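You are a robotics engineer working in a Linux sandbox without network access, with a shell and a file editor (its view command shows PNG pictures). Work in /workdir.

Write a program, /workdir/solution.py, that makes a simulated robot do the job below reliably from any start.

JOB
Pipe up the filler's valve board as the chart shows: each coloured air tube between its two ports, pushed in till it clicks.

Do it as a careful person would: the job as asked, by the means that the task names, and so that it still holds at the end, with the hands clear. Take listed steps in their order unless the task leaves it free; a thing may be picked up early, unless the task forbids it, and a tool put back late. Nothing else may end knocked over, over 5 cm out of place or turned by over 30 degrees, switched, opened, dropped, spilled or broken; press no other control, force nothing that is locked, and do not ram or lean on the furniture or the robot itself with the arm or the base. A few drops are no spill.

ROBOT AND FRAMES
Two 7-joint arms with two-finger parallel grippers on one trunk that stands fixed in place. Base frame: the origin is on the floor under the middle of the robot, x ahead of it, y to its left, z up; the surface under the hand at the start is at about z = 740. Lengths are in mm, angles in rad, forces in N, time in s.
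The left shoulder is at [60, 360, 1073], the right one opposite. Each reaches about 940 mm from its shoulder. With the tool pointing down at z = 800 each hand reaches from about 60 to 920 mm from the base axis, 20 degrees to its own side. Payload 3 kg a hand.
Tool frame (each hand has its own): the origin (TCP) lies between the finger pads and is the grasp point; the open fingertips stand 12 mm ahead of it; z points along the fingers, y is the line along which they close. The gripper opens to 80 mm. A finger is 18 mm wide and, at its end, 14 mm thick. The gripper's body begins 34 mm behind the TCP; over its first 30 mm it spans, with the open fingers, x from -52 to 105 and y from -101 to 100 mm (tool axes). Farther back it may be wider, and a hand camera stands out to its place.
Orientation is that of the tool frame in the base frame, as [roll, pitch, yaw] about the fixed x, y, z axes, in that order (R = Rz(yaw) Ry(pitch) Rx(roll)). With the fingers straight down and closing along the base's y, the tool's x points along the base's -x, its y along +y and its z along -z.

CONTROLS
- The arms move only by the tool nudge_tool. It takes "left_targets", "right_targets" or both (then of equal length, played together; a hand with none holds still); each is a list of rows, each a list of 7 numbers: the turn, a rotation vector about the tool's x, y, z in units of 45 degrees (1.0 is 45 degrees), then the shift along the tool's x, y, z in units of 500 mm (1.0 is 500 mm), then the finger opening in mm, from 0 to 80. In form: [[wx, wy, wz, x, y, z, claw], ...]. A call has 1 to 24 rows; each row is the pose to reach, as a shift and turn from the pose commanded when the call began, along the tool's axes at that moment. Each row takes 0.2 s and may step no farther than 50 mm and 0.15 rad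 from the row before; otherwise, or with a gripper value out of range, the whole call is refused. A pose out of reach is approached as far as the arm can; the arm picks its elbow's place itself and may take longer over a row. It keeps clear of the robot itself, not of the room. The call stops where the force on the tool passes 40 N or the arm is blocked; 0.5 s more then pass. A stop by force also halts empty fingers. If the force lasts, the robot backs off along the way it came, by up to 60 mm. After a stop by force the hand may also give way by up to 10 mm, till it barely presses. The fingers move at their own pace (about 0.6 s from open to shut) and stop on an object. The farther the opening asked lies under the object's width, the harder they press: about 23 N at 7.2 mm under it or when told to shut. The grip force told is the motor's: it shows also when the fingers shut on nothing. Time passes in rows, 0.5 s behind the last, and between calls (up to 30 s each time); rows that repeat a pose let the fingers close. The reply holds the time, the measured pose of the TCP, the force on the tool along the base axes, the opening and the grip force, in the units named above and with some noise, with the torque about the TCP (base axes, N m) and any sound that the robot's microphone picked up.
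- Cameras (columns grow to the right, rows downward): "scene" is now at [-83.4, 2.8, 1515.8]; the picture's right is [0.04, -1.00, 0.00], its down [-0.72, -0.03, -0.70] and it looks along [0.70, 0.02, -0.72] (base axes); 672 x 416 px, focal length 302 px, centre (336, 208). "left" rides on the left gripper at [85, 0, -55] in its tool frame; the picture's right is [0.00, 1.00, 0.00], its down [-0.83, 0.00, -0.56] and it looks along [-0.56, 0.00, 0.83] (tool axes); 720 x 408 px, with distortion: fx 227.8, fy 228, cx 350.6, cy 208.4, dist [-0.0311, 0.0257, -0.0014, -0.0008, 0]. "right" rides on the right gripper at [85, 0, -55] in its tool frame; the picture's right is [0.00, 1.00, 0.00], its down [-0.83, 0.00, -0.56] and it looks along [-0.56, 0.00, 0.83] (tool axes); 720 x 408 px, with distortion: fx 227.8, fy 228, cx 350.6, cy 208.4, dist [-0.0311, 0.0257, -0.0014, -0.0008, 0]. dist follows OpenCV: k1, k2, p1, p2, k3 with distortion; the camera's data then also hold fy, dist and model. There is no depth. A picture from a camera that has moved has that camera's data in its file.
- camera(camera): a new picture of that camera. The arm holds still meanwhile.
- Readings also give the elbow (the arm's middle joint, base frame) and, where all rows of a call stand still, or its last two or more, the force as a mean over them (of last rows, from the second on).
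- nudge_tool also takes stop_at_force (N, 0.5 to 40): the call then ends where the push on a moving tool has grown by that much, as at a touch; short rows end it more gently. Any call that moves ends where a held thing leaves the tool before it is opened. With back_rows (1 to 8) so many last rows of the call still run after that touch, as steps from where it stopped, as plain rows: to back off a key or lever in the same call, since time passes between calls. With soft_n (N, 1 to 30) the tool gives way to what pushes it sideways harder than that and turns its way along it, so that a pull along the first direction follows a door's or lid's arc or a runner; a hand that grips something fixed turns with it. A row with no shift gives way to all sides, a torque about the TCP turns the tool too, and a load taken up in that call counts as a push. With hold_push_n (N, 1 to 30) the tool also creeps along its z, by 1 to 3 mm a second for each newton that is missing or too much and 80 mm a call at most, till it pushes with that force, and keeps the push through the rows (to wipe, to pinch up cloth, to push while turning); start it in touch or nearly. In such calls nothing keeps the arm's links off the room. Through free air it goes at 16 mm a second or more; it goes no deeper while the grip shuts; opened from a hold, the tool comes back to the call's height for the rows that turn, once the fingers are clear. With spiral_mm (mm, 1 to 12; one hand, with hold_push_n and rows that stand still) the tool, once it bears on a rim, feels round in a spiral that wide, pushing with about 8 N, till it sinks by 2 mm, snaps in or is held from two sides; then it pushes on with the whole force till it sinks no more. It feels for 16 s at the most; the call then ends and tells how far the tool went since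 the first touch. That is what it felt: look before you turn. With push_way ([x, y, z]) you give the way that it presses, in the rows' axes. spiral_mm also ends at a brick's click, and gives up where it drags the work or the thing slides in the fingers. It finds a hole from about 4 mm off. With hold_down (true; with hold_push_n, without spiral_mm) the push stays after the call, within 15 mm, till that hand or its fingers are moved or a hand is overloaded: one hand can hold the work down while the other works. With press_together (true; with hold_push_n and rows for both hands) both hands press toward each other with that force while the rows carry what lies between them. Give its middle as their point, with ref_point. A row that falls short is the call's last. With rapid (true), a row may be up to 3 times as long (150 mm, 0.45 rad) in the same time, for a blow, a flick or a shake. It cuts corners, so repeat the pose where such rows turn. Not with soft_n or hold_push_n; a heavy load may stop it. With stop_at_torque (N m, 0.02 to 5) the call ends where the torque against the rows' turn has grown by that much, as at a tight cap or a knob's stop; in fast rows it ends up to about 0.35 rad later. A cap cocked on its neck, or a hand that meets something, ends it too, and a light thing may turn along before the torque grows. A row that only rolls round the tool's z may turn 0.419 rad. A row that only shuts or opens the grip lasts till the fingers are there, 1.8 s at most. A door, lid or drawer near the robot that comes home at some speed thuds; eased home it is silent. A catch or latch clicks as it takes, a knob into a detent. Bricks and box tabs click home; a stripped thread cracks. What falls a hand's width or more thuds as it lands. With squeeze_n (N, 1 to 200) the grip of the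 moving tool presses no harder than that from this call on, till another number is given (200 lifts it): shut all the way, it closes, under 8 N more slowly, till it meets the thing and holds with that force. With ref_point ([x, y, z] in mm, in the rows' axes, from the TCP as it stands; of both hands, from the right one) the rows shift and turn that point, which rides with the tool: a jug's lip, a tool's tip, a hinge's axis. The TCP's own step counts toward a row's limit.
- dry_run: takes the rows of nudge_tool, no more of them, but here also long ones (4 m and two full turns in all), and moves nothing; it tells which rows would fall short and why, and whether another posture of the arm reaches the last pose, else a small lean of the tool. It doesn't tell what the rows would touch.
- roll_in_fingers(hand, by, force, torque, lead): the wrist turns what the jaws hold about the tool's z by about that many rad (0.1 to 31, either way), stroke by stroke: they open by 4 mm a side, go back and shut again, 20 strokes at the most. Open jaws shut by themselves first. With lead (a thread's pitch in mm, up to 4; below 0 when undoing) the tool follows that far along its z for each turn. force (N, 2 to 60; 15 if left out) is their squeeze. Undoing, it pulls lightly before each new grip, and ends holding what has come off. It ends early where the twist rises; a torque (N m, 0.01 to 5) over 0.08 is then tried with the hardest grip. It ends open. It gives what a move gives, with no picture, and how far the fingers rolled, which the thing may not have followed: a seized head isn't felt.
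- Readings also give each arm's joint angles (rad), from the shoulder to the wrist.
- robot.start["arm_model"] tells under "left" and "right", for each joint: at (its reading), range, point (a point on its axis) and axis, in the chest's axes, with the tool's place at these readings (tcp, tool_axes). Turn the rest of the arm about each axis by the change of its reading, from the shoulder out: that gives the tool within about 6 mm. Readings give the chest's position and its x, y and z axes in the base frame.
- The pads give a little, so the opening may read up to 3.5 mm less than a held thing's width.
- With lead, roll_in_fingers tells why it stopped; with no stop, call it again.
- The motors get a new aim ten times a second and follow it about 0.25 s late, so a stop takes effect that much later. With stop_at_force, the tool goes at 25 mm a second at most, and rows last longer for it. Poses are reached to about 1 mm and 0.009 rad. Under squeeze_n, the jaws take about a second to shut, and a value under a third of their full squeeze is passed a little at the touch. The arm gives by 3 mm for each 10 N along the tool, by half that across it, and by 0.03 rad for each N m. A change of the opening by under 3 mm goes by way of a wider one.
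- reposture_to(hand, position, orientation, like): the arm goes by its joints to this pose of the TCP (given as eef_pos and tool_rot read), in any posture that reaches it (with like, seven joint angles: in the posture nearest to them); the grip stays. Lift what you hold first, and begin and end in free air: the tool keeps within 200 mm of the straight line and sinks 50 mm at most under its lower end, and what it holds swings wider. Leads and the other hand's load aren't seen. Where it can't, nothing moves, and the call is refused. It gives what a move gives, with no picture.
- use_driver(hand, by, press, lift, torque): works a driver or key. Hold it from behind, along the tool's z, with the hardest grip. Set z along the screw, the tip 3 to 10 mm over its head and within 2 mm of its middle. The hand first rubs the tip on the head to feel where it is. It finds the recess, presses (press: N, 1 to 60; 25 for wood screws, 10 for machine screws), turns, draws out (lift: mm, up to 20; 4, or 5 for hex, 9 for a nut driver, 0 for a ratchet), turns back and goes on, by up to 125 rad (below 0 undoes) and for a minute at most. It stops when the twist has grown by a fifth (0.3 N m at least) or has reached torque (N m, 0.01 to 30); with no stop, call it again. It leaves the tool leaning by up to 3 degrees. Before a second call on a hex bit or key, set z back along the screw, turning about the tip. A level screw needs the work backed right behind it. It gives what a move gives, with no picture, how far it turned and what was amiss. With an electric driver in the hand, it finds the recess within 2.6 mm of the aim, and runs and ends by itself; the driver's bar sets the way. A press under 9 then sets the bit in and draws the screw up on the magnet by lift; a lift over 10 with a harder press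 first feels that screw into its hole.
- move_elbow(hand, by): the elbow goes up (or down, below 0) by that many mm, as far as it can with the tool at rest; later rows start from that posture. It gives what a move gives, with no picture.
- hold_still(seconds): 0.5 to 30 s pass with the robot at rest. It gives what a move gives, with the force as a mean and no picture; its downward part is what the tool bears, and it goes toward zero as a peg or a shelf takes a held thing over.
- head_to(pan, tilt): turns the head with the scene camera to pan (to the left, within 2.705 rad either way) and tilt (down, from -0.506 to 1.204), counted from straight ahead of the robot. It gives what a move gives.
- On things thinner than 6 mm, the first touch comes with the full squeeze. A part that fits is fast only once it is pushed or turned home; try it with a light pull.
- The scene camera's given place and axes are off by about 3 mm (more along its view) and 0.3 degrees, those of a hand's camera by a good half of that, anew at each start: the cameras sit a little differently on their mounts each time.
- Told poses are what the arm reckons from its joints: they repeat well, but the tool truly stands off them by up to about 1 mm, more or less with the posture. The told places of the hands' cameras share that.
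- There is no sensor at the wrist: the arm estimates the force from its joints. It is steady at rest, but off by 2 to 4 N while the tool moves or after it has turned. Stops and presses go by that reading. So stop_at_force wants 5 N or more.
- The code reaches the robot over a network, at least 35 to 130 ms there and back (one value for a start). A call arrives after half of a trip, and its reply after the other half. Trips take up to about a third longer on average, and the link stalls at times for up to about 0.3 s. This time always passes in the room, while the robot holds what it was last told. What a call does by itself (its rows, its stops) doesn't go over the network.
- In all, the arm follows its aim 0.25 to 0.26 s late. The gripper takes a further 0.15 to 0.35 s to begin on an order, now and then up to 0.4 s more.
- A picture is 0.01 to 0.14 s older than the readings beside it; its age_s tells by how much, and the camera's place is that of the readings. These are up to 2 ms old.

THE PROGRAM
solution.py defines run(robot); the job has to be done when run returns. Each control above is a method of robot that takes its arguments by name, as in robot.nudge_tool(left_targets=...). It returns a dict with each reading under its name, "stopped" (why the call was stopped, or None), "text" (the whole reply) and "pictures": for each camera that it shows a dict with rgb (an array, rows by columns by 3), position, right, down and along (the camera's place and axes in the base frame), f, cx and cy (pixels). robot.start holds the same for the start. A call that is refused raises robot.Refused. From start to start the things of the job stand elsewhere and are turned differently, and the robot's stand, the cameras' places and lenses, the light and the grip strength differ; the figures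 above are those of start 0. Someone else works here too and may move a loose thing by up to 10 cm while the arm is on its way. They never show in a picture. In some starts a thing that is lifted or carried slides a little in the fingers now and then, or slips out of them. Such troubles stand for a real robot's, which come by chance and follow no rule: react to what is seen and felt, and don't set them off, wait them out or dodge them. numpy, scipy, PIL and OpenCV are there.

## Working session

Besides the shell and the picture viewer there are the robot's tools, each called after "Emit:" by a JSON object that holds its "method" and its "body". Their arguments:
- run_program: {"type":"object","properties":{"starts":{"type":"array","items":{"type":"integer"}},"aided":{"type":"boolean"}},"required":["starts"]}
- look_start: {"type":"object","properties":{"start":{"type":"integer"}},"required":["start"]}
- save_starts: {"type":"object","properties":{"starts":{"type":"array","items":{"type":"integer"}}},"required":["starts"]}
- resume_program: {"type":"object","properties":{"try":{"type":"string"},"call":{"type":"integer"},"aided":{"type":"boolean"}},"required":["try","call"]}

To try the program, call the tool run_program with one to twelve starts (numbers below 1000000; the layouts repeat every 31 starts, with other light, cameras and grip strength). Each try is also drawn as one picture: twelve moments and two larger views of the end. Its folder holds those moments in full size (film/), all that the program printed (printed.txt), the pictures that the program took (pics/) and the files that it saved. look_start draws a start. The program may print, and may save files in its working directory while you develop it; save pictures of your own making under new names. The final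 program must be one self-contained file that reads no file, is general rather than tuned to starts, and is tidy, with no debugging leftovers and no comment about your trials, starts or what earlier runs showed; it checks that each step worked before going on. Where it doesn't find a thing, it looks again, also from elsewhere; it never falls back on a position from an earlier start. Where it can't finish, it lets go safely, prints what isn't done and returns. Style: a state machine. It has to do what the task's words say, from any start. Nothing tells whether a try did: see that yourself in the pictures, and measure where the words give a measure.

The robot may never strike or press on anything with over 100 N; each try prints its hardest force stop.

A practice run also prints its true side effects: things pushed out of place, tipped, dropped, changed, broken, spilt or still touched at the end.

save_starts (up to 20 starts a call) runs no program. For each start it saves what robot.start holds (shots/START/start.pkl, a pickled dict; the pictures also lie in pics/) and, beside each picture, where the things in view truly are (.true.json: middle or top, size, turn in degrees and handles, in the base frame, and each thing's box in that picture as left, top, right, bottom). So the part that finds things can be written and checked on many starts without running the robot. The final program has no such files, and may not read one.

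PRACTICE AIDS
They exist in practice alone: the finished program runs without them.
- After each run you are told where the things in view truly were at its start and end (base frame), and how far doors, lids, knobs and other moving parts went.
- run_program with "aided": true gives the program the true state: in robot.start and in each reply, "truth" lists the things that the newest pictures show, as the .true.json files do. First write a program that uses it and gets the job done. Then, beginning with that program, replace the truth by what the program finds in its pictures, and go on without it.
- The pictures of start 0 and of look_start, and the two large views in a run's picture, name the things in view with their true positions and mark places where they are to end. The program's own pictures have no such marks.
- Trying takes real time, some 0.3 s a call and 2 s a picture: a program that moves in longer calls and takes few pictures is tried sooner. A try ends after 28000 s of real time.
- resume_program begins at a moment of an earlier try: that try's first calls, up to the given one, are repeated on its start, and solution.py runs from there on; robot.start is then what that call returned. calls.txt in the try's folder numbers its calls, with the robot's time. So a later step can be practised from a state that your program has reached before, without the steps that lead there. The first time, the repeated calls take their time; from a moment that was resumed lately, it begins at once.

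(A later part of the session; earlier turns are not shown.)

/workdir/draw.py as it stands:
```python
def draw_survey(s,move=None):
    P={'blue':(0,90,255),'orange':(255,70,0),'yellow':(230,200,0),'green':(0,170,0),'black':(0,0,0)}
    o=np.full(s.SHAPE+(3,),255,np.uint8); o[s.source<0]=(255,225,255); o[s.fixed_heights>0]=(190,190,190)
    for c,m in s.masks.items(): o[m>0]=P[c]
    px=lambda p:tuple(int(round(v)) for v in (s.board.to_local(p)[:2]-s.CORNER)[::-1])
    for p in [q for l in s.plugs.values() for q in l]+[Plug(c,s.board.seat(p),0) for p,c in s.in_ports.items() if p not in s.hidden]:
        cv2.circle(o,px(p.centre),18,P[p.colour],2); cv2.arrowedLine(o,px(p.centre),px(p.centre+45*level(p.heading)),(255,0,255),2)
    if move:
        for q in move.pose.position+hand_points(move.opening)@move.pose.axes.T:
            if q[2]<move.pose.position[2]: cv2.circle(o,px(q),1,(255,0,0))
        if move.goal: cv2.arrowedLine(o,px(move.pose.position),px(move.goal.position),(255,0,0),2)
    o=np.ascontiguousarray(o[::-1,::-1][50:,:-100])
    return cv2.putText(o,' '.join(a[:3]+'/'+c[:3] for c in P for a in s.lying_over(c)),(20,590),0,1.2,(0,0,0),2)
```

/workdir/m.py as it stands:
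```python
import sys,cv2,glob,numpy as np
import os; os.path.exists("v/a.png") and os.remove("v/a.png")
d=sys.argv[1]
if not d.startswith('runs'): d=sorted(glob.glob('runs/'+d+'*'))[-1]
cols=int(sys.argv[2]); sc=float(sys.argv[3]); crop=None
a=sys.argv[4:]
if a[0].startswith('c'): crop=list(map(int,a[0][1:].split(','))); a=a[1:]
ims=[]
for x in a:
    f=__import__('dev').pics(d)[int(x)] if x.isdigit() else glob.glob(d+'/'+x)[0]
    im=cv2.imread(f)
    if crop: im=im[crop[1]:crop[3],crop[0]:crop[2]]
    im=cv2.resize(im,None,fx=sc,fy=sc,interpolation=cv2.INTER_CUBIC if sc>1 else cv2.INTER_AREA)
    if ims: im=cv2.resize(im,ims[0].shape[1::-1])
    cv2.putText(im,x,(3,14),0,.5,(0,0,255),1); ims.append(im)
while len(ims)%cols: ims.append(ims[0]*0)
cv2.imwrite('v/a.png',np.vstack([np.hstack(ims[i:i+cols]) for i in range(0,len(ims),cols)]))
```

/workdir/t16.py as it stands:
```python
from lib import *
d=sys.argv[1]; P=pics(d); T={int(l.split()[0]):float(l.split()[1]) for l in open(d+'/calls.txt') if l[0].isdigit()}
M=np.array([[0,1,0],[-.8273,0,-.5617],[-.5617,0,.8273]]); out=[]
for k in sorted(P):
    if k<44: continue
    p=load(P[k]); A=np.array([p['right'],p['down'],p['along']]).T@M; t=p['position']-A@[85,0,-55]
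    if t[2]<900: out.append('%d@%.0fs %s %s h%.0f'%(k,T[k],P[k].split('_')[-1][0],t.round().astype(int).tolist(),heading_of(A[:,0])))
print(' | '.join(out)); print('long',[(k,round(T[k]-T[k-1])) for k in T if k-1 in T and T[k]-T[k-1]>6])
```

```bash
cd /workdir && md5sum solution.py && ls runs/021_start216 && cat runs/021_start216/printed.txt && ls runs/021_start216/pics | tail -30 && sed -n 488,545p runs/021_start216/calls.txt | cut -c1-220
```

```text
340003823b324e87eda74d0a1f93ff69  solution.py
calls.txt
film
film.png
pics
printed.txt
solution.py
insert: the blue plug did not go into port 1
All ten plugs clicked home.
745_right.json
745_right.png
748_left.json
748_left.png
751_left.json
751_left.png
755_right.json
755_right.png
771_right.json
771_right.png
783_right.json
783_right.png
785_right.json
785_right.png
788_left.json
788_left.png
791_left.json
791_left.png
795_right.json
795_right.png
806_right.json
806_right.png
818_right.json
818_right.png
820_right.json
820_right.png
823_left.json
823_left.png
825_left.json
825_left.png
488 826.8 s nudge_tool
489 828.3 s nudge_tool
490 829.7 s reposture_to
491 831.5 s reposture_to
492 833.7 s reposture_to
493 834.6 s nudge_tool
494 834.7 s camera
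495 836.2 s nudge_tool
496 837.5 s nudge_tool
497 855.3 s nudge_tool
498 856.9 s nudge_tool
499 859.0 s nudge_tool
500 860.0 s nudge_tool
501 861.2 s nudge_tool
502 878.9 s nudge_tool
503 880.5 s nudge_tool
504 882.5 s nudge_tool
505 883.8 s nudge_tool
506 885.0 s nudge_tool
507 895.4 s nudge_tool
508 897.0 s nudge_tool
509 899.1 s nudge_tool
510 899.9 s nudge_tool
511 905.7 s nudge_tool
512 907.8 s nudge_tool
513 909.0 s nudge_tool
514 910.7 s nudge_tool
515 912.1 s nudge_tool
516 914.1 s nudge_tool
517 918.3 s reposture_to
518 918.4 s camera
519 920.7 s reposture_to
520 920.8 s camera
521 923.0 s reposture_to
522 924.8 s reposture_to
523 924.9 s camera
524 927.2 s reposture_to
525 927.3 s camera
526 930.7 s reposture_to
527 932.4 s reposture_to
528 933.5 s reposture_to
529 933.6 s camera
530 936.0 s nudge_tool
531 936.8 s nudge_tool
532 938.0 s nudge_tool
533 940.1 s nudge_tool
534 941.7 s nudge_tool
535 943.1 s nudge_tool
536 944.6 s reposture_to
537 946.5 s reposture_to
538 948.6 s reposture_to
539 949.5 s nudge_tool
540 949.6 s camera
541 951.0 s nudge_tool
542 952.3 s nudge_tool
543 956.4 s nudge_tool
544 958.0 s nudge_tool
545 959.0 s nudge_tool
```

```bash
cd /workdir; wc -l solution.py
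```

```text
1448 solution.py
```

View /workdir/runs/021_start216/film.png

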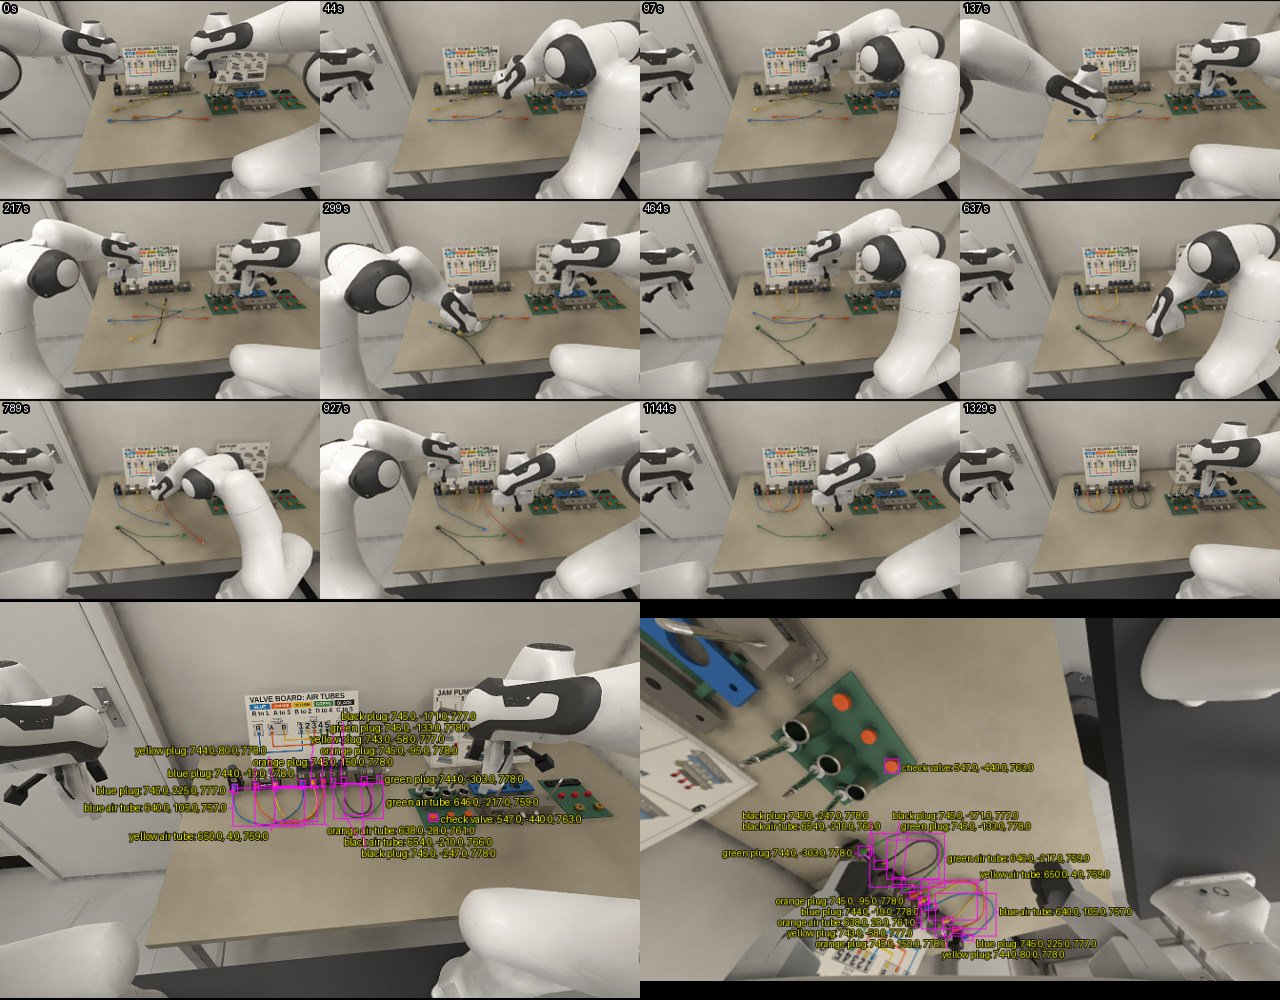

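```bash
cd /workdir && python3 m.py 021_start216 2 1 211 494 540 518; grep -n "def insert" -A110 solution.py
```

```text
1355:    def insert(self):
1356-        """Brings the stem to its port; where it jams, tries again as if the plug were pitched."""
1357-        arm, move, inward = self.arm, self.move, self.board.axes[0]
1358-        slid = self.measure_slide()
1359-        seems_nose_down = slid < -1.2
1360-        for pitch in (-6, -14, 3) if seems_nose_down else (-2, -11, 7):
1361-            pose = grip_pose(self.board.seat(move.port), self.board.heading, slid, pitch)
1362-            arm.glide(pose.shifted(-24 * inward), step=15)
1363-            arm.glide(pose.shifted(-13 * inward), step=6, rest=1)
1364-            if self.push_home():
1365-                return self.let_go
1366-        raise Trouble(f"the {move.colour} plug did not go into port {move.port}")
1367-
1368-    def push_home(self):
1369-        """Tells whether a pushed plug clicks and withstands a light pull; if not, draws it back."""
1370-        arm, move, inward = self.arm, self.move, self.board.axes[0]
1371-        self.check_grip()
1372-        arm.sounds -= CLICKS
1373-        way = (arm.axes.T @ inward).tolist()
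1374-        arm.try_glide(arm.pose, rest=2, hold_push_n=20, spiral_mm=5, push_way=way)
1375-        pushed = arm.pose
1376-        arm.try_glide(pushed.shifted(-5 * inward), step=2, rest=2)
1377-        given = (pushed.position - arm.read("eef_pos")) @ inward
1378-        if arm.sounds & CLICKS and (given < 4 or "pop" not in arm.sounds):
1379-            self.clicked[move.port] = move.colour
1380-            arm.try_glide(pushed.shifted(-given * inward))
1381-            return True
1382-        self.check_grip()
1383-        arm.glide(pushed.shifted(-18 * inward), step=2)
1384-        return False
1385-
1386-    def let_go(self):
1387-        arm = self.arm
1388-        arm.grip(24)
1389-        arm.glide(arm.pose.shifted(30 * UP - 3 * self.board.axes[0]), step=10)
1390-        return self.survey_table
1391-
1392-    def put_down(self):
1393-        """Lays what the hand holds on the table, clear of the board and the edges, and lets go."""
1394-        arm, move, survey = self.arm, self.move, self.survey
1395-        x, y, z = self.board.to_local(arm.pose.position)
1396-        if move.state == "pick_up" and not survey.ends_in(move.colour):
1397-            y = np.clip(y, survey.right_edge + 220, survey.left_edge - 350)
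1398-            arm.rise(TABLE + 70)
1399-            if z > 250:
1400-                arm.try_glide(self.board.pose(-260, y, z, 0, GRIP_TILT), step=12)
1401-            arm.try_travel(self.board.pose(-100, y, 70, 0, GRIP_TILT + 10), slack=10)
1402-        else:
1403-            y = np.clip(y, survey.right_edge + 110, survey.left_edge - 110)
1404-            arm.rise(TABLE + 50)
1405-            over = self.board.to_base([min(x, -160), y, np.clip(z, 50, 80)])
1406-            arm.try_glide(replace(arm.pose, position=over), step=20, **self.care())
1407-        arm.try_glide(arm.pose.at_height(TABLE + 18), step=5, stop_at_force=8)
1408-        arm.grip(arm.read("grip_width") + 16)
1409-        arm.try_glide(arm.pose.shifted(40 * UP), step=10)
1410-        return self.survey_table
1411-
1412-    def care(self):
1413-        """The force at which a move is to stop while the tube in the hand has an end in."""
1414-        return {"stop_at_force": 9} if self.survey.ends_in(self.move.colour) else {}
1415-
1416-    def recover(self):
1417-        """Lets go safely, lifts the hand and begins anew with a look."""
1418-        arm = self.arm
1419-        try:
1420-            if arm.opening == 0 and arm.read("grip_width") > 1.5 and arm.pose.position[2] > TABLE + 25:
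1421-                self.put_down()
1422-            elif arm.opening == 0:
1423-                arm.grip(self.move.opening)
1424-            arm.rise()
1425-        except (Trouble, self.robot.Refused) as trouble:
1426-            print(f"recover: {trouble}")
1427-        if self.troubles > (self.MOST_TROUBLES if self.chart else 4):
1428-            return self.finish
1429-        return self.survey_table if self.chart else self.locate_board
1430-
1431-    def finish(self):
1432-        for arm in sorted(self.arms, key=lambda arm: arm is not self.arm):
1433-            try:
1434-                arm.park()
1435-            except (Trouble, self.robot.Refused) as trouble:
1436-                print(f"finish: {trouble}")
1437-
1438-    def report(self):
1439-        if not self.chart:
1440-            print("Not done: no tube is fitted.")
1441-            return
1442-        missing = [f"{colour} into port {port}" for colour, ports in self.chart.items()
1443-                   for port in ports if port not in self.clicked]
1444-        print("Not done: " + ", ".join(missing) if missing else "All ten plugs clicked home.")
1445-
1446-
1447-def run(robot):
1448-    Job(robot).run()
```

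View /workdir/v/a.png

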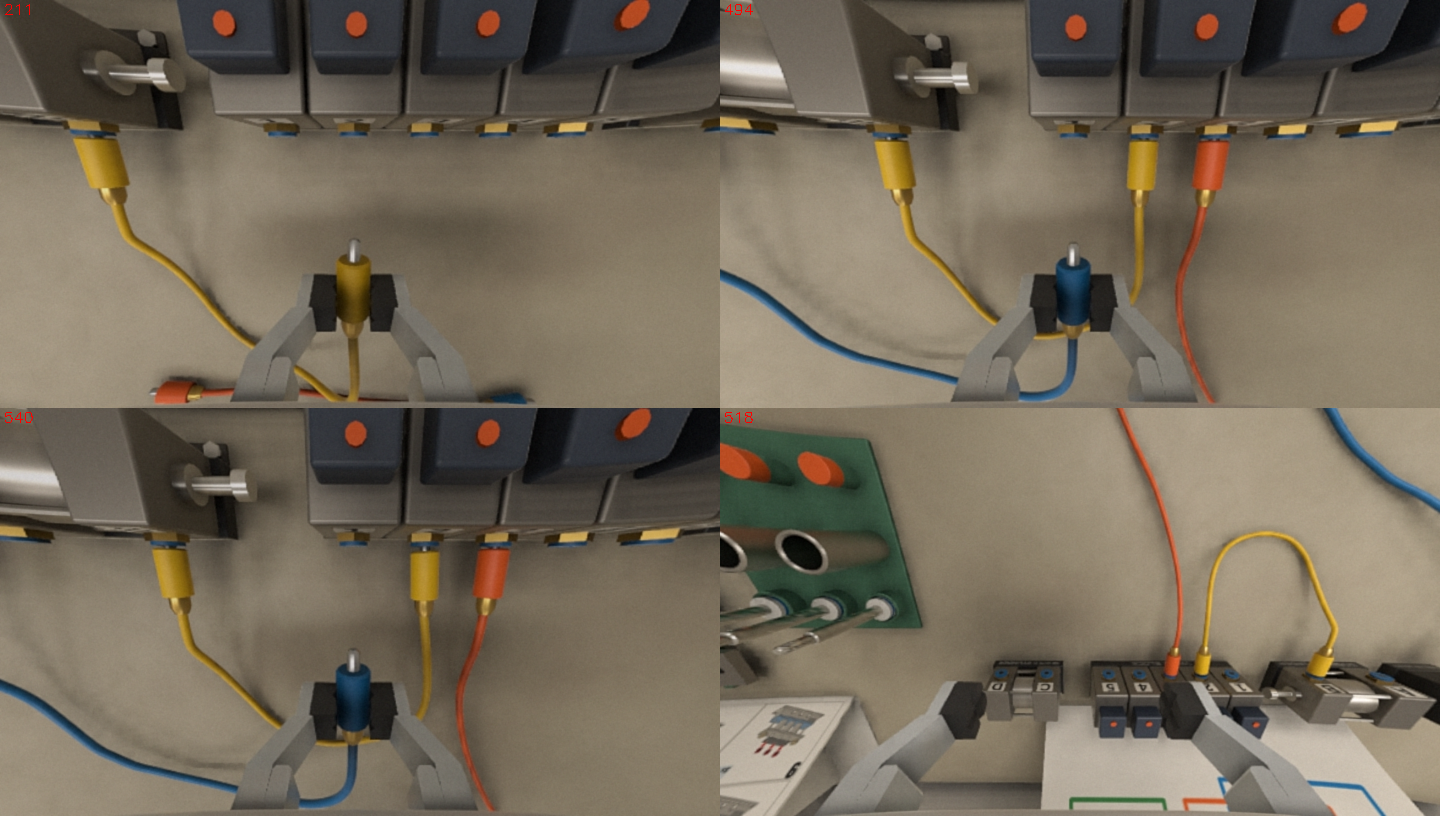

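```bash
cd /workdir && sed -n 205,230p runs/021_start216/calls.txt; echo; sed -n 540,552p runs/021_start216/calls.txt; tail -5 runs/021_start216/calls.txt; grep -n "CLICKS\|sounds" solution.py; cat hook.py 2>/dev/null | head -80; cat build.sh
```

```text
205 349.0 s nudge_tool
206 350.4 s nudge_tool
207 352.6 s reposture_to
208 354.7 s reposture_to
209 357.9 s reposture_to
210 358.9 s nudge_tool
211 359.0 s camera
212 360.5 s nudge_tool
213 361.7 s nudge_tool
214 365.6 s nudge_tool
215 367.3 s nudge_tool
216 368.1 s nudge_tool
217 369.7 s nudge_tool
218 371.2 s nudge_tool
219 372.6 s nudge_tool
220 374.6 s nudge_tool
221 377.5 s reposture_to
222 380.1 s reposture_to
223 380.3 s camera
224 382.5 s reposture_to
225 382.6 s camera
226 384.8 s reposture_to
227 386.7 s reposture_to
228 386.8 s camera
229 389.0 s reposture_to
230 389.2 s camera

540 949.6 s camera
541 951.0 s nudge_tool
542 952.3 s nudge_tool
543 956.4 s nudge_tool
544 958.0 s nudge_tool
545 959.0 s nudge_tool
546 960.6 s nudge_tool
547 962.1 s nudge_tool
548 963.6 s nudge_tool
549 965.5 s nudge_tool
550 968.2 s reposture_to
551 970.7 s reposture_to
552 970.9 s camera
762 1320.4 s camera
763 1322.6 s reposture_to
764 1322.7 s camera
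765 1326.1 s reposture_to
766 1329.0 s reposture_to
50:CLICKS = {"snap", "click"}
141:        self.sounds = set()
148:                self.sounds.update(line.replace(",", " ").split()[1:])
1207:        popped = any("pop" in arm.sounds for arm in self.arms)
1213:            arm.sounds.clear()
1372:        arm.sounds -= CLICKS
1378:        if arm.sounds & CLICKS and (given < 4 or "pop" not in arm.sounds):


# ---- development hook ----
import time as _time, pickle as _pickle
np.set_printoptions(precision=1,suppress=True,linewidth=200)
_L=open('log.txt','w'); _S={'n':0,'clock':0,'truth':[]}
def _log(*a):
    a=[str(x).replace('array','') for x in a]
    print('[%d %.0f]'%(_S['n'],_S['clock']),*a,file=_L,flush=True)
class _Robot:
    def __init__(s,r): s._r=r; s.start=r.start; s.Refused=r.Refused
    def __getattr__(s,k):
        def f(**kw):
            _S['n']+=1
            try: r=getattr(s._r,k)(**kw)
            except s.Refused as e:
                _log('  REFUSED',k,str(e)[:150]); raise
            _S['clock']=r.get('clock',_S['clock'])
            if k=='camera': _S['truth']=r.get('truth') or []
            heard=[l for l in r.get('text','').split('\n') if 'heard' in l]
            if 'sank and bears' in str(r.get('stopped')) and heard==['heard: snap']: _log('   snap')
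            elif r.get('stopped') or heard: _log('  ',k,'stopped:',str(r.get('stopped')).split(';')[0][11:95],heard,[(np.array(r[h+'_eef_pos']),np.array(r[h+'_contact_force'])) for h in('left','right') if h+'_targets' in kw])
            return r
        return f
def _true(p):
    T=_S['truth']; T=T.get('things',[]) if isinstance(T,dict) else T
    T=[t for t in T if t['name']==p.colour+' plug']
    if not T: return ''
    t=min(T,key=lambda t:np.linalg.norm(t['centre']-p.centre))
    return 'err %s tilt %s'%((p.centre-t['centre'])@np.array([level(p.heading),level(p.heading+90),UP]).T,t.get('tilt'))
def _pp(p): return '%s h%.0f t%.0f'%(p.position.round(),p.heading,p.tilt) if p else ''
def _wrap(name):
    old=getattr(Job,name)
    def f(self,*a,**k):
        t=_time.process_time()
        try: r=old(self,*a,**k)
        except Exception as e:
            _log(name,'EXC',repr(e)[:200],_pp(self.arm.pose),'w',self.arm.read('grip_width')); raise
        if name=='measure_slide':
            r0,r=r,_S['fit']
            A=self.arm; o=(r.centre-A.read('eef_pos'))@np.array([level(r.heading),level(r.heading+90),UP]).T
            _log('  held',o,'s%.2f w%.1f'%(r.score,A.read('grip_width')),_true(r)); r=r0
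        elif name=='push_home': _log('  pull',r,self.arm.pose.position,'t%.0f'%self.arm.pose.tilt,self.arm.sounds)
        elif name=='measure_ports': _log(name,self.board,[a.mount_error for a in self.arms])
        elif name=='study_chart': _log(name,self.chart and {k:''.join(v) for k,v in self.chart.items()})
        elif name=='lay_out': _log('   spot',_S['spot'].round())
        elif name=='choose':
            m=self.move if r.__name__ not in('finish','survey_table') else None; s=self.survey
            _log('in',''.join(s.in_ports),'hidden',''.join(s.hidden),'lying',''.join(str(len(s.plugs[c])) for c in COLOURS),'->',r.__name__,*((m.arm.name,m.colour,m.port,_pp(m.pose),m.opening,_pp(m.goal)) if m else ()),'cpu %.1f'%(_time.process_time()-t))
            cv2.imwrite('s%04d.png'%_S['n'],draw_survey(s,m)[...,::-1])
            _pickle.dump(dict(board=(self.board.origin,self.board.heading),chart=self.chart,clicked=self.clicked,err=[a.mount_error for a in self.arms]),open('state.pkl','wb'))
        elif name in('finish','recover'): _log('  ',name,'done',len(self.clicked))
        return r
    f.__name__=name; setattr(Job,name,f)
for _n in [k for k,v in vars(Job).items() if callable(v) and k not in('run','__init__','possible_moves','use','hover','carry','check_grip','come_down','care')]: _wrap(_n)
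_of=fit_plug
def fit_plug(*a,**k):
    _S['fit']=_of(*a,**k); return _S['fit']
_ol=Planner.landing
def _nl(self,*a,**k):
    r=_ol(self,*a,**k); _S['spot']=r.centre; return r
Planner.landing=_nl
Job.MOST_TROUBLES=4; Job.MOST_MOVES=28
def run(robot):
    Job(_Robot(robot)).run()
#!/bin/sh
cd /workdir
if [ "$1" = final ]; then cat src/*.py > solution.py; else cat src/*.py draw.py hook.py > solution.py; fi
python3 -m py_compile solution.py
```

```bash
cd /workdir && python3 m.py 021_start216 2 4 c300,110,480,215 460 494 540 638 672 711; python3 t16.py runs/021_start216 2>/dev/null || python3 t16.py 021_start216
```

```text
138@233s l [386, 113, 826] h110 | 153@260s l [691, 81, 827] h-0 | 200@341s r [390, 184, 826] h159 | 211@359s r [690, -56, 827] h-0 | 285@482s l [587, 231, 827] h61 | 300@509s l [690, 227, 827] h0 | 444@754s r [394, -282, 826] h-106 | 460@782s r [690, -94, 827] h-0 | 483@819s r [470, -96, 826] h-109 | 494@835s r [690, -18, 827] h0 | 529@934s r [437, -74, 826] h-123 | 540@950s r [690, -18, 826] h-0 | 564@988s l [339, -276, 827] h-146 | 576@1009s l [691, 152, 827] h-0 | 623@1091s r [368, 80, 826] h-137 | 638@1120s r [690, -170, 827] h-0 | 661@1157s r [419, -249, 826] h-159 | 672@1173s r [690, -248, 827] h0 | 695@1212s r [381, -187, 826] h-90 | 711@1239s r [691, -132, 827] h-0 | 734@1276s r [371, -252, 826] h-155 | 745@1292s r [690, -303, 826] h-0
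long [(181, 6), (497, 18), (502, 18), (507, 10)]
```

View /workdir/v/a.png

```text
The path /workdir/v/a.png does not exist. Please provide a valid path.
```

```bash
cd /workdir && cat m.py; ls v | head; python3 m.py 021_start216 2 4 c300,110,480,215 460 494 540 638 672 711; ls -la v/a.png
```

```text
import sys,cv2,glob,numpy as np
import os; os.path.exists("v/a.png") and os.remove("v/a.png")
d=sys.argv[1]
if not d.startswith('runs'): d=sorted(glob.glob('runs/'+d+'*'))[-1]
cols=int(sys.argv[2]); sc=float(sys.argv[3]); crop=None
a=sys.argv[4:]
if a[0].startswith('c'): crop=list(map(int,a[0][1:].split(','))); a=a[1:]
ims=[]
for x in a:
    f=__import__('dev').pics(d)[int(x)] if x.isdigit() else glob.glob(d+'/'+x)[0]
    im=cv2.imread(f)
    if crop: im=im[crop[1]:crop[3],crop[0]:crop[2]]
    im=cv2.resize(im,None,fx=sc,fy=sc,interpolation=cv2.INTER_CUBIC if sc>1 else cv2.INTER_AREA)
    if ims: im=cv2.resize(im,ims[0].shape[1::-1])
    cv2.putText(im,x,(3,14),0,.5,(0,0,255),1); ims.append(im)
while len(ims)%cols: ims.append(ims[0]*0)
cv2.imwrite('v/a.png',np.vstack([np.hstack(ims[i:i+cols]) for i in range(0,len(ims),cols)]))
b.png
c.png
-rw-r--r-- 1 agent agent 1317574 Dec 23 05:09 v/a.png
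```

View /workdir/v/a.png

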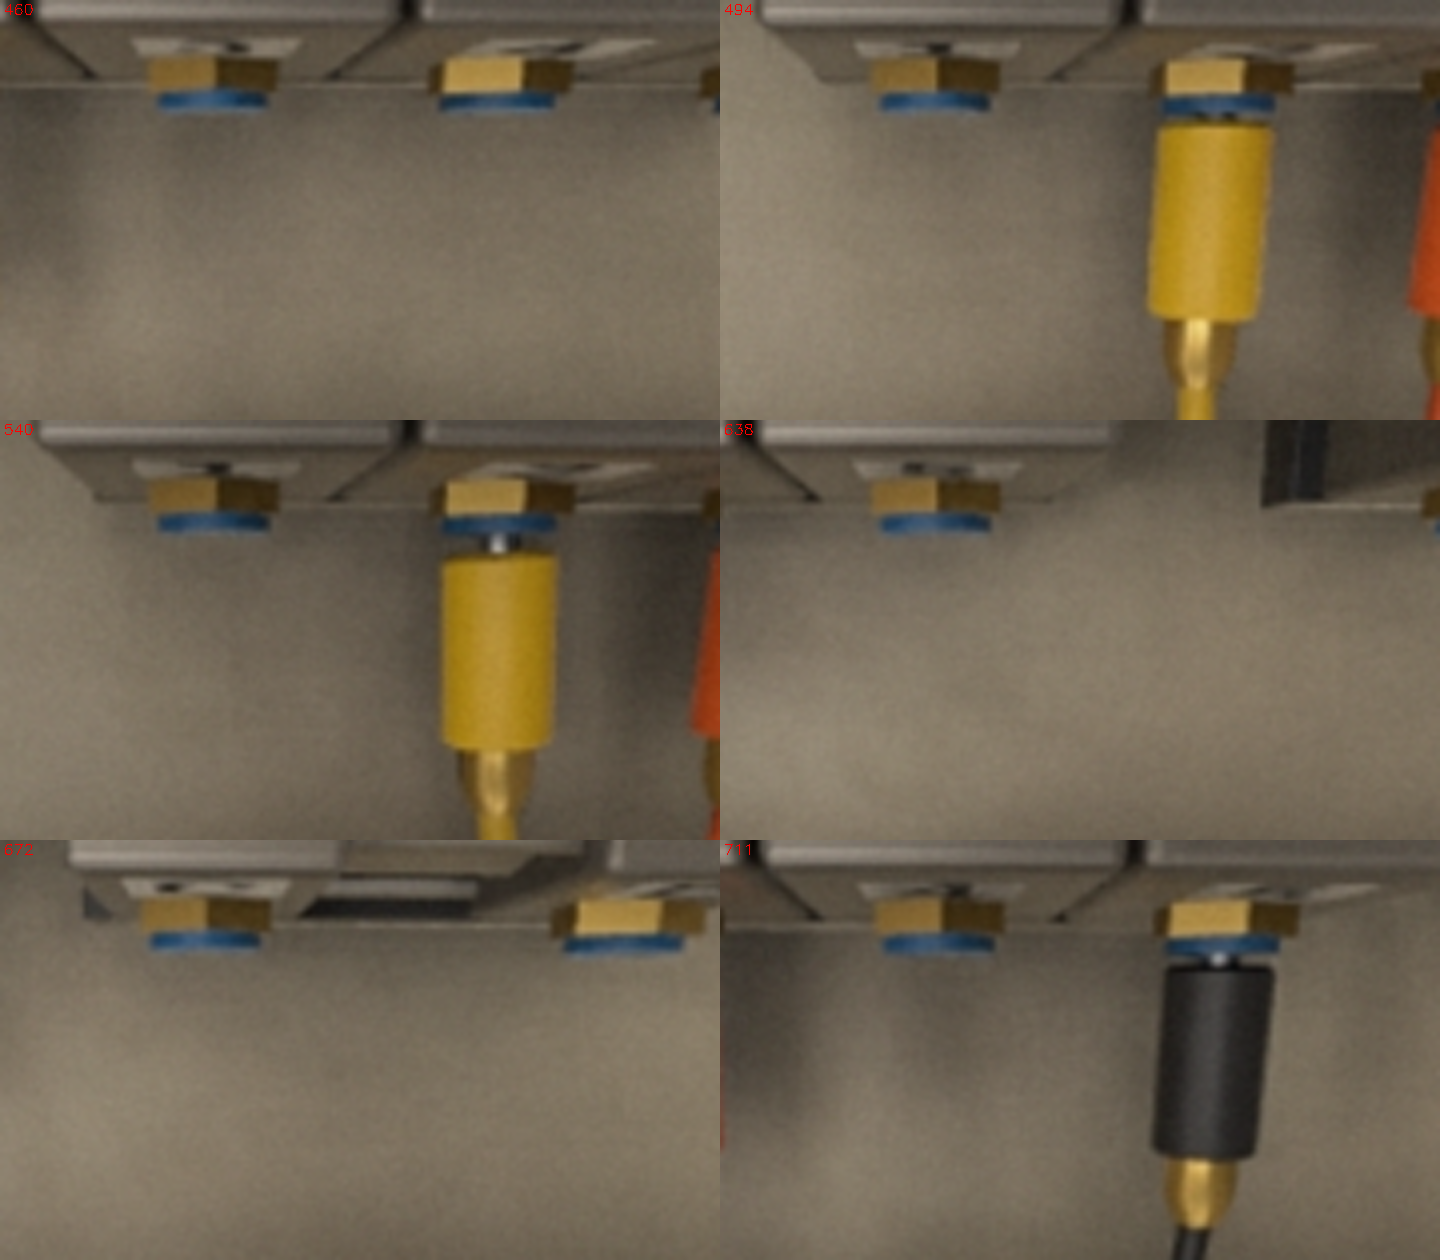

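```bash
cd /workdir && cp solution.py keep/final_v5.py && wc -l src/*.py && cat src/1_head.py src/2*.py
```

```text
  127 src/1_head.py
  202 src/2_arm.py
  285 src/3_view.py
  213 src/4_survey.py
  272 src/5_plan.py
  349 src/6_job.py
 1448 total
"""Pipes up the valve board: each coloured air tube between the two ports that the chart names.

Only the hand cameras are used. Lengths are in mm, angles in degrees. A hand's attitude is its
heading (the level direction in which its camera stands out) and its tilt (how far the fingers
lean that way from straight down). A plug is held with its stem pointing along the heading.
"""
from collections import Counter
from dataclasses import dataclass, replace
from functools import cached_property, lru_cache, wraps
from itertools import combinations, product

import cv2
import numpy as np
from scipy import ndimage
from scipy.optimize import least_squares
from scipy.spatial import cKDTree
from scipy.spatial.transform import Rotation

TABLE = 740.0
UP = np.array([0.0, 0.0, 1.0])
TRAVEL_HEIGHT = TABLE + 170
ELBOW = 3
EASY_HEADING = 105

# A plug is a brass ferrule, a coloured sleeve and a steel stem; its place is the sleeve's middle.
SLEEVE_RADIUS = 7.5
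SLEEVE_HALF = 13.0
FERRULE_RADIUS = 5.0
PLUG_HALF = 23.0
TUBE_RADIUS = 3.0
TUBE_LENGTHS = {"blue": 460, "orange": 460, "yellow": 380, "green": 400, "black": 340}

# Hue and saturation of the colours, the most vivid first, in a picture divided by the table's colour.
HUES = {"orange": (14, 0.61), "yellow": (50, 0.63), "blue": (-147, 0.65), "green": (138, 0.40)}
COLOURS = (*HUES, "black")
WHITE = 249

# The board's build, in its own axes: x into the ports, y to the left, z up from the table.
PORTS = {"R": 320, "A": 245, "B": 175, "1": 76, "2": 38, "3": 0, "4": -38, "5": -76,
         "C": -153, "D": -209}
PORT_HEIGHT = 38.2
RING_RADIUS, RING_DEPTH, BORE_RADIUS = 7.5, 2.7, 3.3
BLOCKS = np.array([
    [[4, 299, 0], [62, 341, 72]], [[11, 305, 72], [41, 335, 105]],
    [[4, 155, 0], [62, 265, 72]], [[21, 128, 30], [39, 155, 48]],
    [[4, -99, 0], [66, 99, 72]], [[16, -91, 72], [48, 91, 94]],
    [[4, -228, 0], [62, -134, 66]], [[19, -252, 30], [37, -228, 48]],
    *[[[-1, y - 11, 28], [4, y + 11, 50]] for y in PORTS.values()]])
CHART_FOOT = 66
CLICKS = {"snap", "click"}

GRIP_TILT = 20.0
GRIP_BEHIND, GRIP_ABOVE = 3.5, 8.3
FINGERTIP_EDGE = np.array([-9.0, 0.0, 12.0])
FINGERTIP_GAP = 1.7


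class Trouble(Exception):
    """A step did not go as planned."""


def remembered(method):
    """Makes a method of one argument keep its results in the instance."""
    @wraps(method)
    def recall(self, key):
        results = vars(self).setdefault(f"known_{method.__name__}", {})
        if key not in results:
            results[key] = method(self, key)
        return results[key]
    return recall


def level(heading):
    """The level unit vector of a heading."""
    angle = np.radians(heading)
    return np.stack([np.cos(angle), np.sin(angle), 0 * angle], axis=-1)


def heading_of(vector):
    return float(np.degrees(np.arctan2(vector[1], vector[0])))


def wrapped(angle, around=0.0):
    """The same angle, within half a turn of another."""
    return (angle - around + 180) % 360 - 180 + around


def unit(vectors):
    return vectors / np.linalg.norm(vectors, axis=-1, keepdims=True)


def ramp(values, zero, one):
    """A step that rises evenly from 0 at one value to 1 at another."""
    return np.clip((values - zero) / (one - zero), 0, 1)


def corners(box):
    return np.array(list(product(*np.transpose(box))), float)


def disc(radius):
    return cv2.getStructuringElement(cv2.MORPH_ELLIPSE, (2 * radius + 1,) * 2)


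@dataclass
class Pose:
    position: np.ndarray
    heading: float
    tilt: float

    @property
    def axes(self):
        lean = Rotation.from_euler("ZY", [self.heading, -self.tilt], degrees=True)
        return lean.as_matrix() @ np.diag([1.0, -1.0, -1.0])

    def shifted(self, by):
        return replace(self, position=self.position + by)

    def at_height(self, z):
        return self.shifted((z - self.position[2]) * UP)

    def toward(self, other, share):
        return Pose(self.position + share * (other.position - self.position),
                    self.heading + share * (other.heading - self.heading),
                    self.tilt + share * (other.tilt - self.tilt))


class Arm:
    """One arm: its kinematics, its moves and its camera."""

    def __init__(self, robot, name):
        self.robot, self.name = robot, name
        self.side = 1 if name == "left" else -1
        self.reply = robot.start
        self.model = {key: np.array(value) for key, value in robot.start["arm_model"][name].items()}
        self.chest = np.array(robot.start["chest position"])
        self.pose = Pose(self.read("eef_pos"), 180.0 * self.side, 0.0)
        self.axes = self.measured_axes()
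        self.opening = 80.0
        self.mount_error = np.zeros(6)
        self.sounds = set()

    def call(self, control, **arguments):
        """Calls one of the robot's controls and notes what was heard meanwhile."""
        reply = getattr(self.robot, control)(**arguments)
        for line in reply["text"].splitlines():
            if line.startswith("heard:"):
                self.sounds.update(line.replace(",", " ").split()[1:])
        return reply

    def read(self, reading):
        return np.array(self.reply[f"{self.name}_{reading}"], float)

    def measured_axes(self):
        return Rotation.from_euler("xyz", self.read("tool_rot")).as_matrix()

    def look(self):
        picture = self.call("camera", camera=self.name)["pictures"][self.name]
        fingers = [self.read("eef_pos") + corners(box) @ self.measured_axes().T
                   for box in finger_boxes(self.read("grip_width"))]
        return View(picture, self.mount_error, fingers)

    def forward(self, joints):
        """The tool's position and axes, the Jacobian and the wrist's position at these joints."""
        model = self.model
        turns = Rotation.from_rotvec(model["axis"] * (joints - model["at"])[:, None]).as_matrix()
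        turn, shift, axes, points = np.eye(3), self.chest, [], []
        for step, axis, point in zip(turns, model["axis"], model["point"]):
            axes.append(turn @ axis)
            points.append(turn @ point + shift)
            shift = shift + turn @ (point - step @ point)
            turn = turn @ step
        tool = turn @ model["tcp"] + shift
        jacobian = np.vstack([np.cross(axes, tool - points).T / 300, np.transpose(axes)])
        return tool, turn @ model["tool_axes"].T, jacobian, points[5]

    def posture(self, pose):
        """Joints for a pose, with the elbow up and clear of their limits; None if out of reach."""
        bearing = -self.side * heading_of(pose.position - self.chest - self.model["point"][0])
        joints = np.radians([bearing, 30, 0, 115, 0, 40, bearing + self.side * pose.heading - 180])
        low, high = self.model["range"].T + [[0.25], [-0.25]]
        low[ELBOW], high[ELBOW] = low[ELBOW] + 0.45, high[ELBOW] + 0.1
        centring = np.array([0, 0, 1e-4, 0, 1e-4, 0, 0])
        goal = pose.axes
        for _ in range(40):
            position, axes, jacobian, _ = self.forward(joints)
            miss = np.r_[(pose.position - position) / 300, cv2.Rodrigues(goal @ axes.T)[0][:, 0]]
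            excess = joints - np.clip(joints, low, high)
            barrier = 0.1 * (excess != 0)
            step = np.linalg.solve(jacobian.T @ jacobian + np.diag(centring + barrier + 3e-4),
                                   jacobian.T @ miss - centring * joints - barrier * excess)
            joints = joints + step / max(1, np.abs(step).max() / 0.4)
            if np.abs(step).max() < 2e-3:
                break
        natural = abs(joints[2]) < 1.4 and abs(joints[4]) < 1.4
        return joints if natural and np.linalg.norm(miss) < 0.005 else None

    def stretch(self, position):
        """How far out from the shoulder a position lies."""
        return np.linalg.norm((position - self.chest - self.model["point"][0])[:2])

    def twist(self, heading):
        """How far the wrist is wound from the middle of its range at a heading."""
        return abs(heading - EASY_HEADING * self.side)

    def windings(self, heading):
        """The ways in which the wrist might be wound to a heading, the easiest first."""
        nearest = wrapped(heading, EASY_HEADING * self.side)
        return [way for way in (nearest, nearest - 360, nearest + 360) if self.twist(way) < 195]

    def try_travel(self, goal, slack=40.0, splits=3):
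        """Moves by the joints, at most slack off the straight way; tells whether the hand got there."""
        joints = self.posture(goal)
        if joints is None:
            return self.try_glide(goal)
        halfway = self.pose.toward(goal, 0.5)
        position, axes, _, _ = self.forward((self.read("joint angles") + joints) / 2)
        stray = np.linalg.norm(position - halfway.position) + 70 * np.linalg.norm(axes - halfway.axes)
        if stray > slack and splits and self.posture(halfway) is not None:
            if not self.try_travel(halfway, slack, splits - 1) and self.reply["stopped"]:
                return False
            return self.try_travel(goal, slack, splits - 1)
        try:
            self.reply = self.call(
                "reposture_to", hand=self.name, position=goal.position.tolist(), like=joints.tolist(),
                orientation=Rotation.from_matrix(goal.axes).as_euler("xyz").tolist())
        except self.robot.Refused:
            return self.try_glide(goal)
        return self.arrived(goal)

    def travel(self, goal, slack=40.0):
        self.insist(self.try_travel(goal, slack))

    def try_glide(self, goal, step=30.0, rest=0, **options):
        """Moves in a straight line, by step mm a row; tells whether the hand got there."""
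        start = self.pose
        turn = np.hypot(goal.heading - start.heading, goal.tilt - start.tilt)
        count = int(max(np.linalg.norm(goal.position - start.position) / step, turn / 6)) + 1
        way = [start.toward(goal, (i + 1) / count) for i in range(count)] + [goal] * rest
        while way:
            part, way = way[:24], way[24:]
            rows = [[*Rotation.from_matrix(self.axes.T @ pose.axes).as_rotvec() / (np.pi / 4),
                     *self.axes.T @ (pose.position - self.pose.position) / 500, self.opening]
                    for pose in part]
            self.reply = self.call("nudge_tool", **{f"{self.name}_targets": rows}, **options)
            if not self.arrived(part[-1], "hold_push_n" in options):
                return False
        return True

    def glide(self, goal, step=30.0, rest=0, **options):
        self.insist(self.try_glide(goal, step, rest, **options))

    def insist(self, arrived):
        if not arrived:
            raise Trouble(f"the {self.name} hand fell short: {self.reply['stopped'] or 'out of reach'}")

    def arrived(self, goal, yielded=False):
        """Notes the pose now commanded: the goal or, after a stop, where the hand stands."""
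        position = self.read("eef_pos")
        if not (yielded or self.reply["stopped"] or np.linalg.norm(position - goal.position) > 12):
            self.pose, self.axes = goal, goal.axes
            return True
        self.axes = self.measured_axes()
        joints = np.degrees(self.read("joint angles"))
        wound = self.side * (180 + joints[6] + joints[4] - joints[2] - joints[0])
        self.pose = Pose(position, wrapped(heading_of(self.axes[:, 0]), wound),
                         float(np.degrees(np.arcsin(self.axes[2, 0]))))
        return False

    def grip(self, opening):
        """Sets the fingers and tells the width at which they come to rest."""
        self.opening = float(opening)
        self.try_glide(self.pose, rest=2)
        for _ in range(3):
            if abs(self.read("grip_width") - opening) < 1 or self.read("finger_force") > 8 > opening:
                break
            self.try_glide(self.pose, rest=1)
        return float(self.read("grip_width"))

    def rise(self, height=TRAVEL_HEIGHT):
        if self.pose.position[2] < height - 1:
            self.glide(self.pose.at_height(height))

    def park(self):
        home = Pose(np.array([420.0, 440.0 * self.side, TABLE + 320]), 120.0 * self.side, 0.0)
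        if np.linalg.norm(self.pose.position - home.position) > 5:
            self.rise()
            self.travel(home, slack=80)


def finger_boxes(opening):
    """Boxes round the fingers, in tool axes."""
    gap = opening / 2
    parts = [(9, 0, 14, -8, 12), (10, 5, 20, -20, -8), (11, 5, 27, -36, -20)]
    return [np.sort([[-x, side * (gap + inner), back], [x, side * (gap + outer), front]], axis=0)
            for x, inner, outer, back, front in parts for side in (1, -1)]


@lru_cache
def hand_points(opening):
    """Points all over the fingers, the gripper's body and its camera, in tool axes."""
    body = np.array([[[-13, -86, -45], [13, 86, -34]], [[-20, -103, -66], [20, 103, -45]],
                     [[-32, -103, -80], [32, 103, -66]], [[-52, -17, -83], [-27, 17, -44]],
                     [[32, -8, -80], [72, 8, -64]], [[72, -12, -85], [88, 12, -52]],
                     [[86, -12, -85], [110, 12, -46]]])
    parts = [(box, 4) for box in finger_boxes(opening)] + [(box, 11) for box in body]
    return np.array([point for box, pitch in parts for point in product(
        *[np.linspace(low, high, int((high - low) / pitch) + 2) for low, high in box.T])])


def grip_pose(centre, heading, slid=0.0, pitch=0.0):
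    """The hand's pose for holding a plug level. One that lay nose down sits higher in the fingers."""
    raised = SLEEVE_HALF * np.sin(np.radians(max(-pitch, 0)))
    offset = [GRIP_BEHIND + slid + 0.8 * raised, 0, raised - GRIP_ABOVE]
    turn = Rotation.from_euler("ZY", [heading, pitch], degrees=True)
    return Pose(centre - turn.apply(offset), heading, GRIP_TILT - pitch)


def pinch_pose(spot, heading):
    """The hand's pose, fingers straight down, for pinching a tube that lies on the table."""
    return Pose(np.array([spot[0], spot[1], TABLE + FINGERTIP_GAP + FINGERTIP_EDGE[2]]), heading, 0.0)


def fingertip_pose(spot, heading, tilt):
    """The hand's pose with the fingertips' rear edge just over a spot on the table."""
    pose = Pose(np.array([spot[0], spot[1], TABLE + FINGERTIP_GAP]), heading, tilt)
    return pose.shifted(-pose.axes @ FINGERTIP_EDGE)
```

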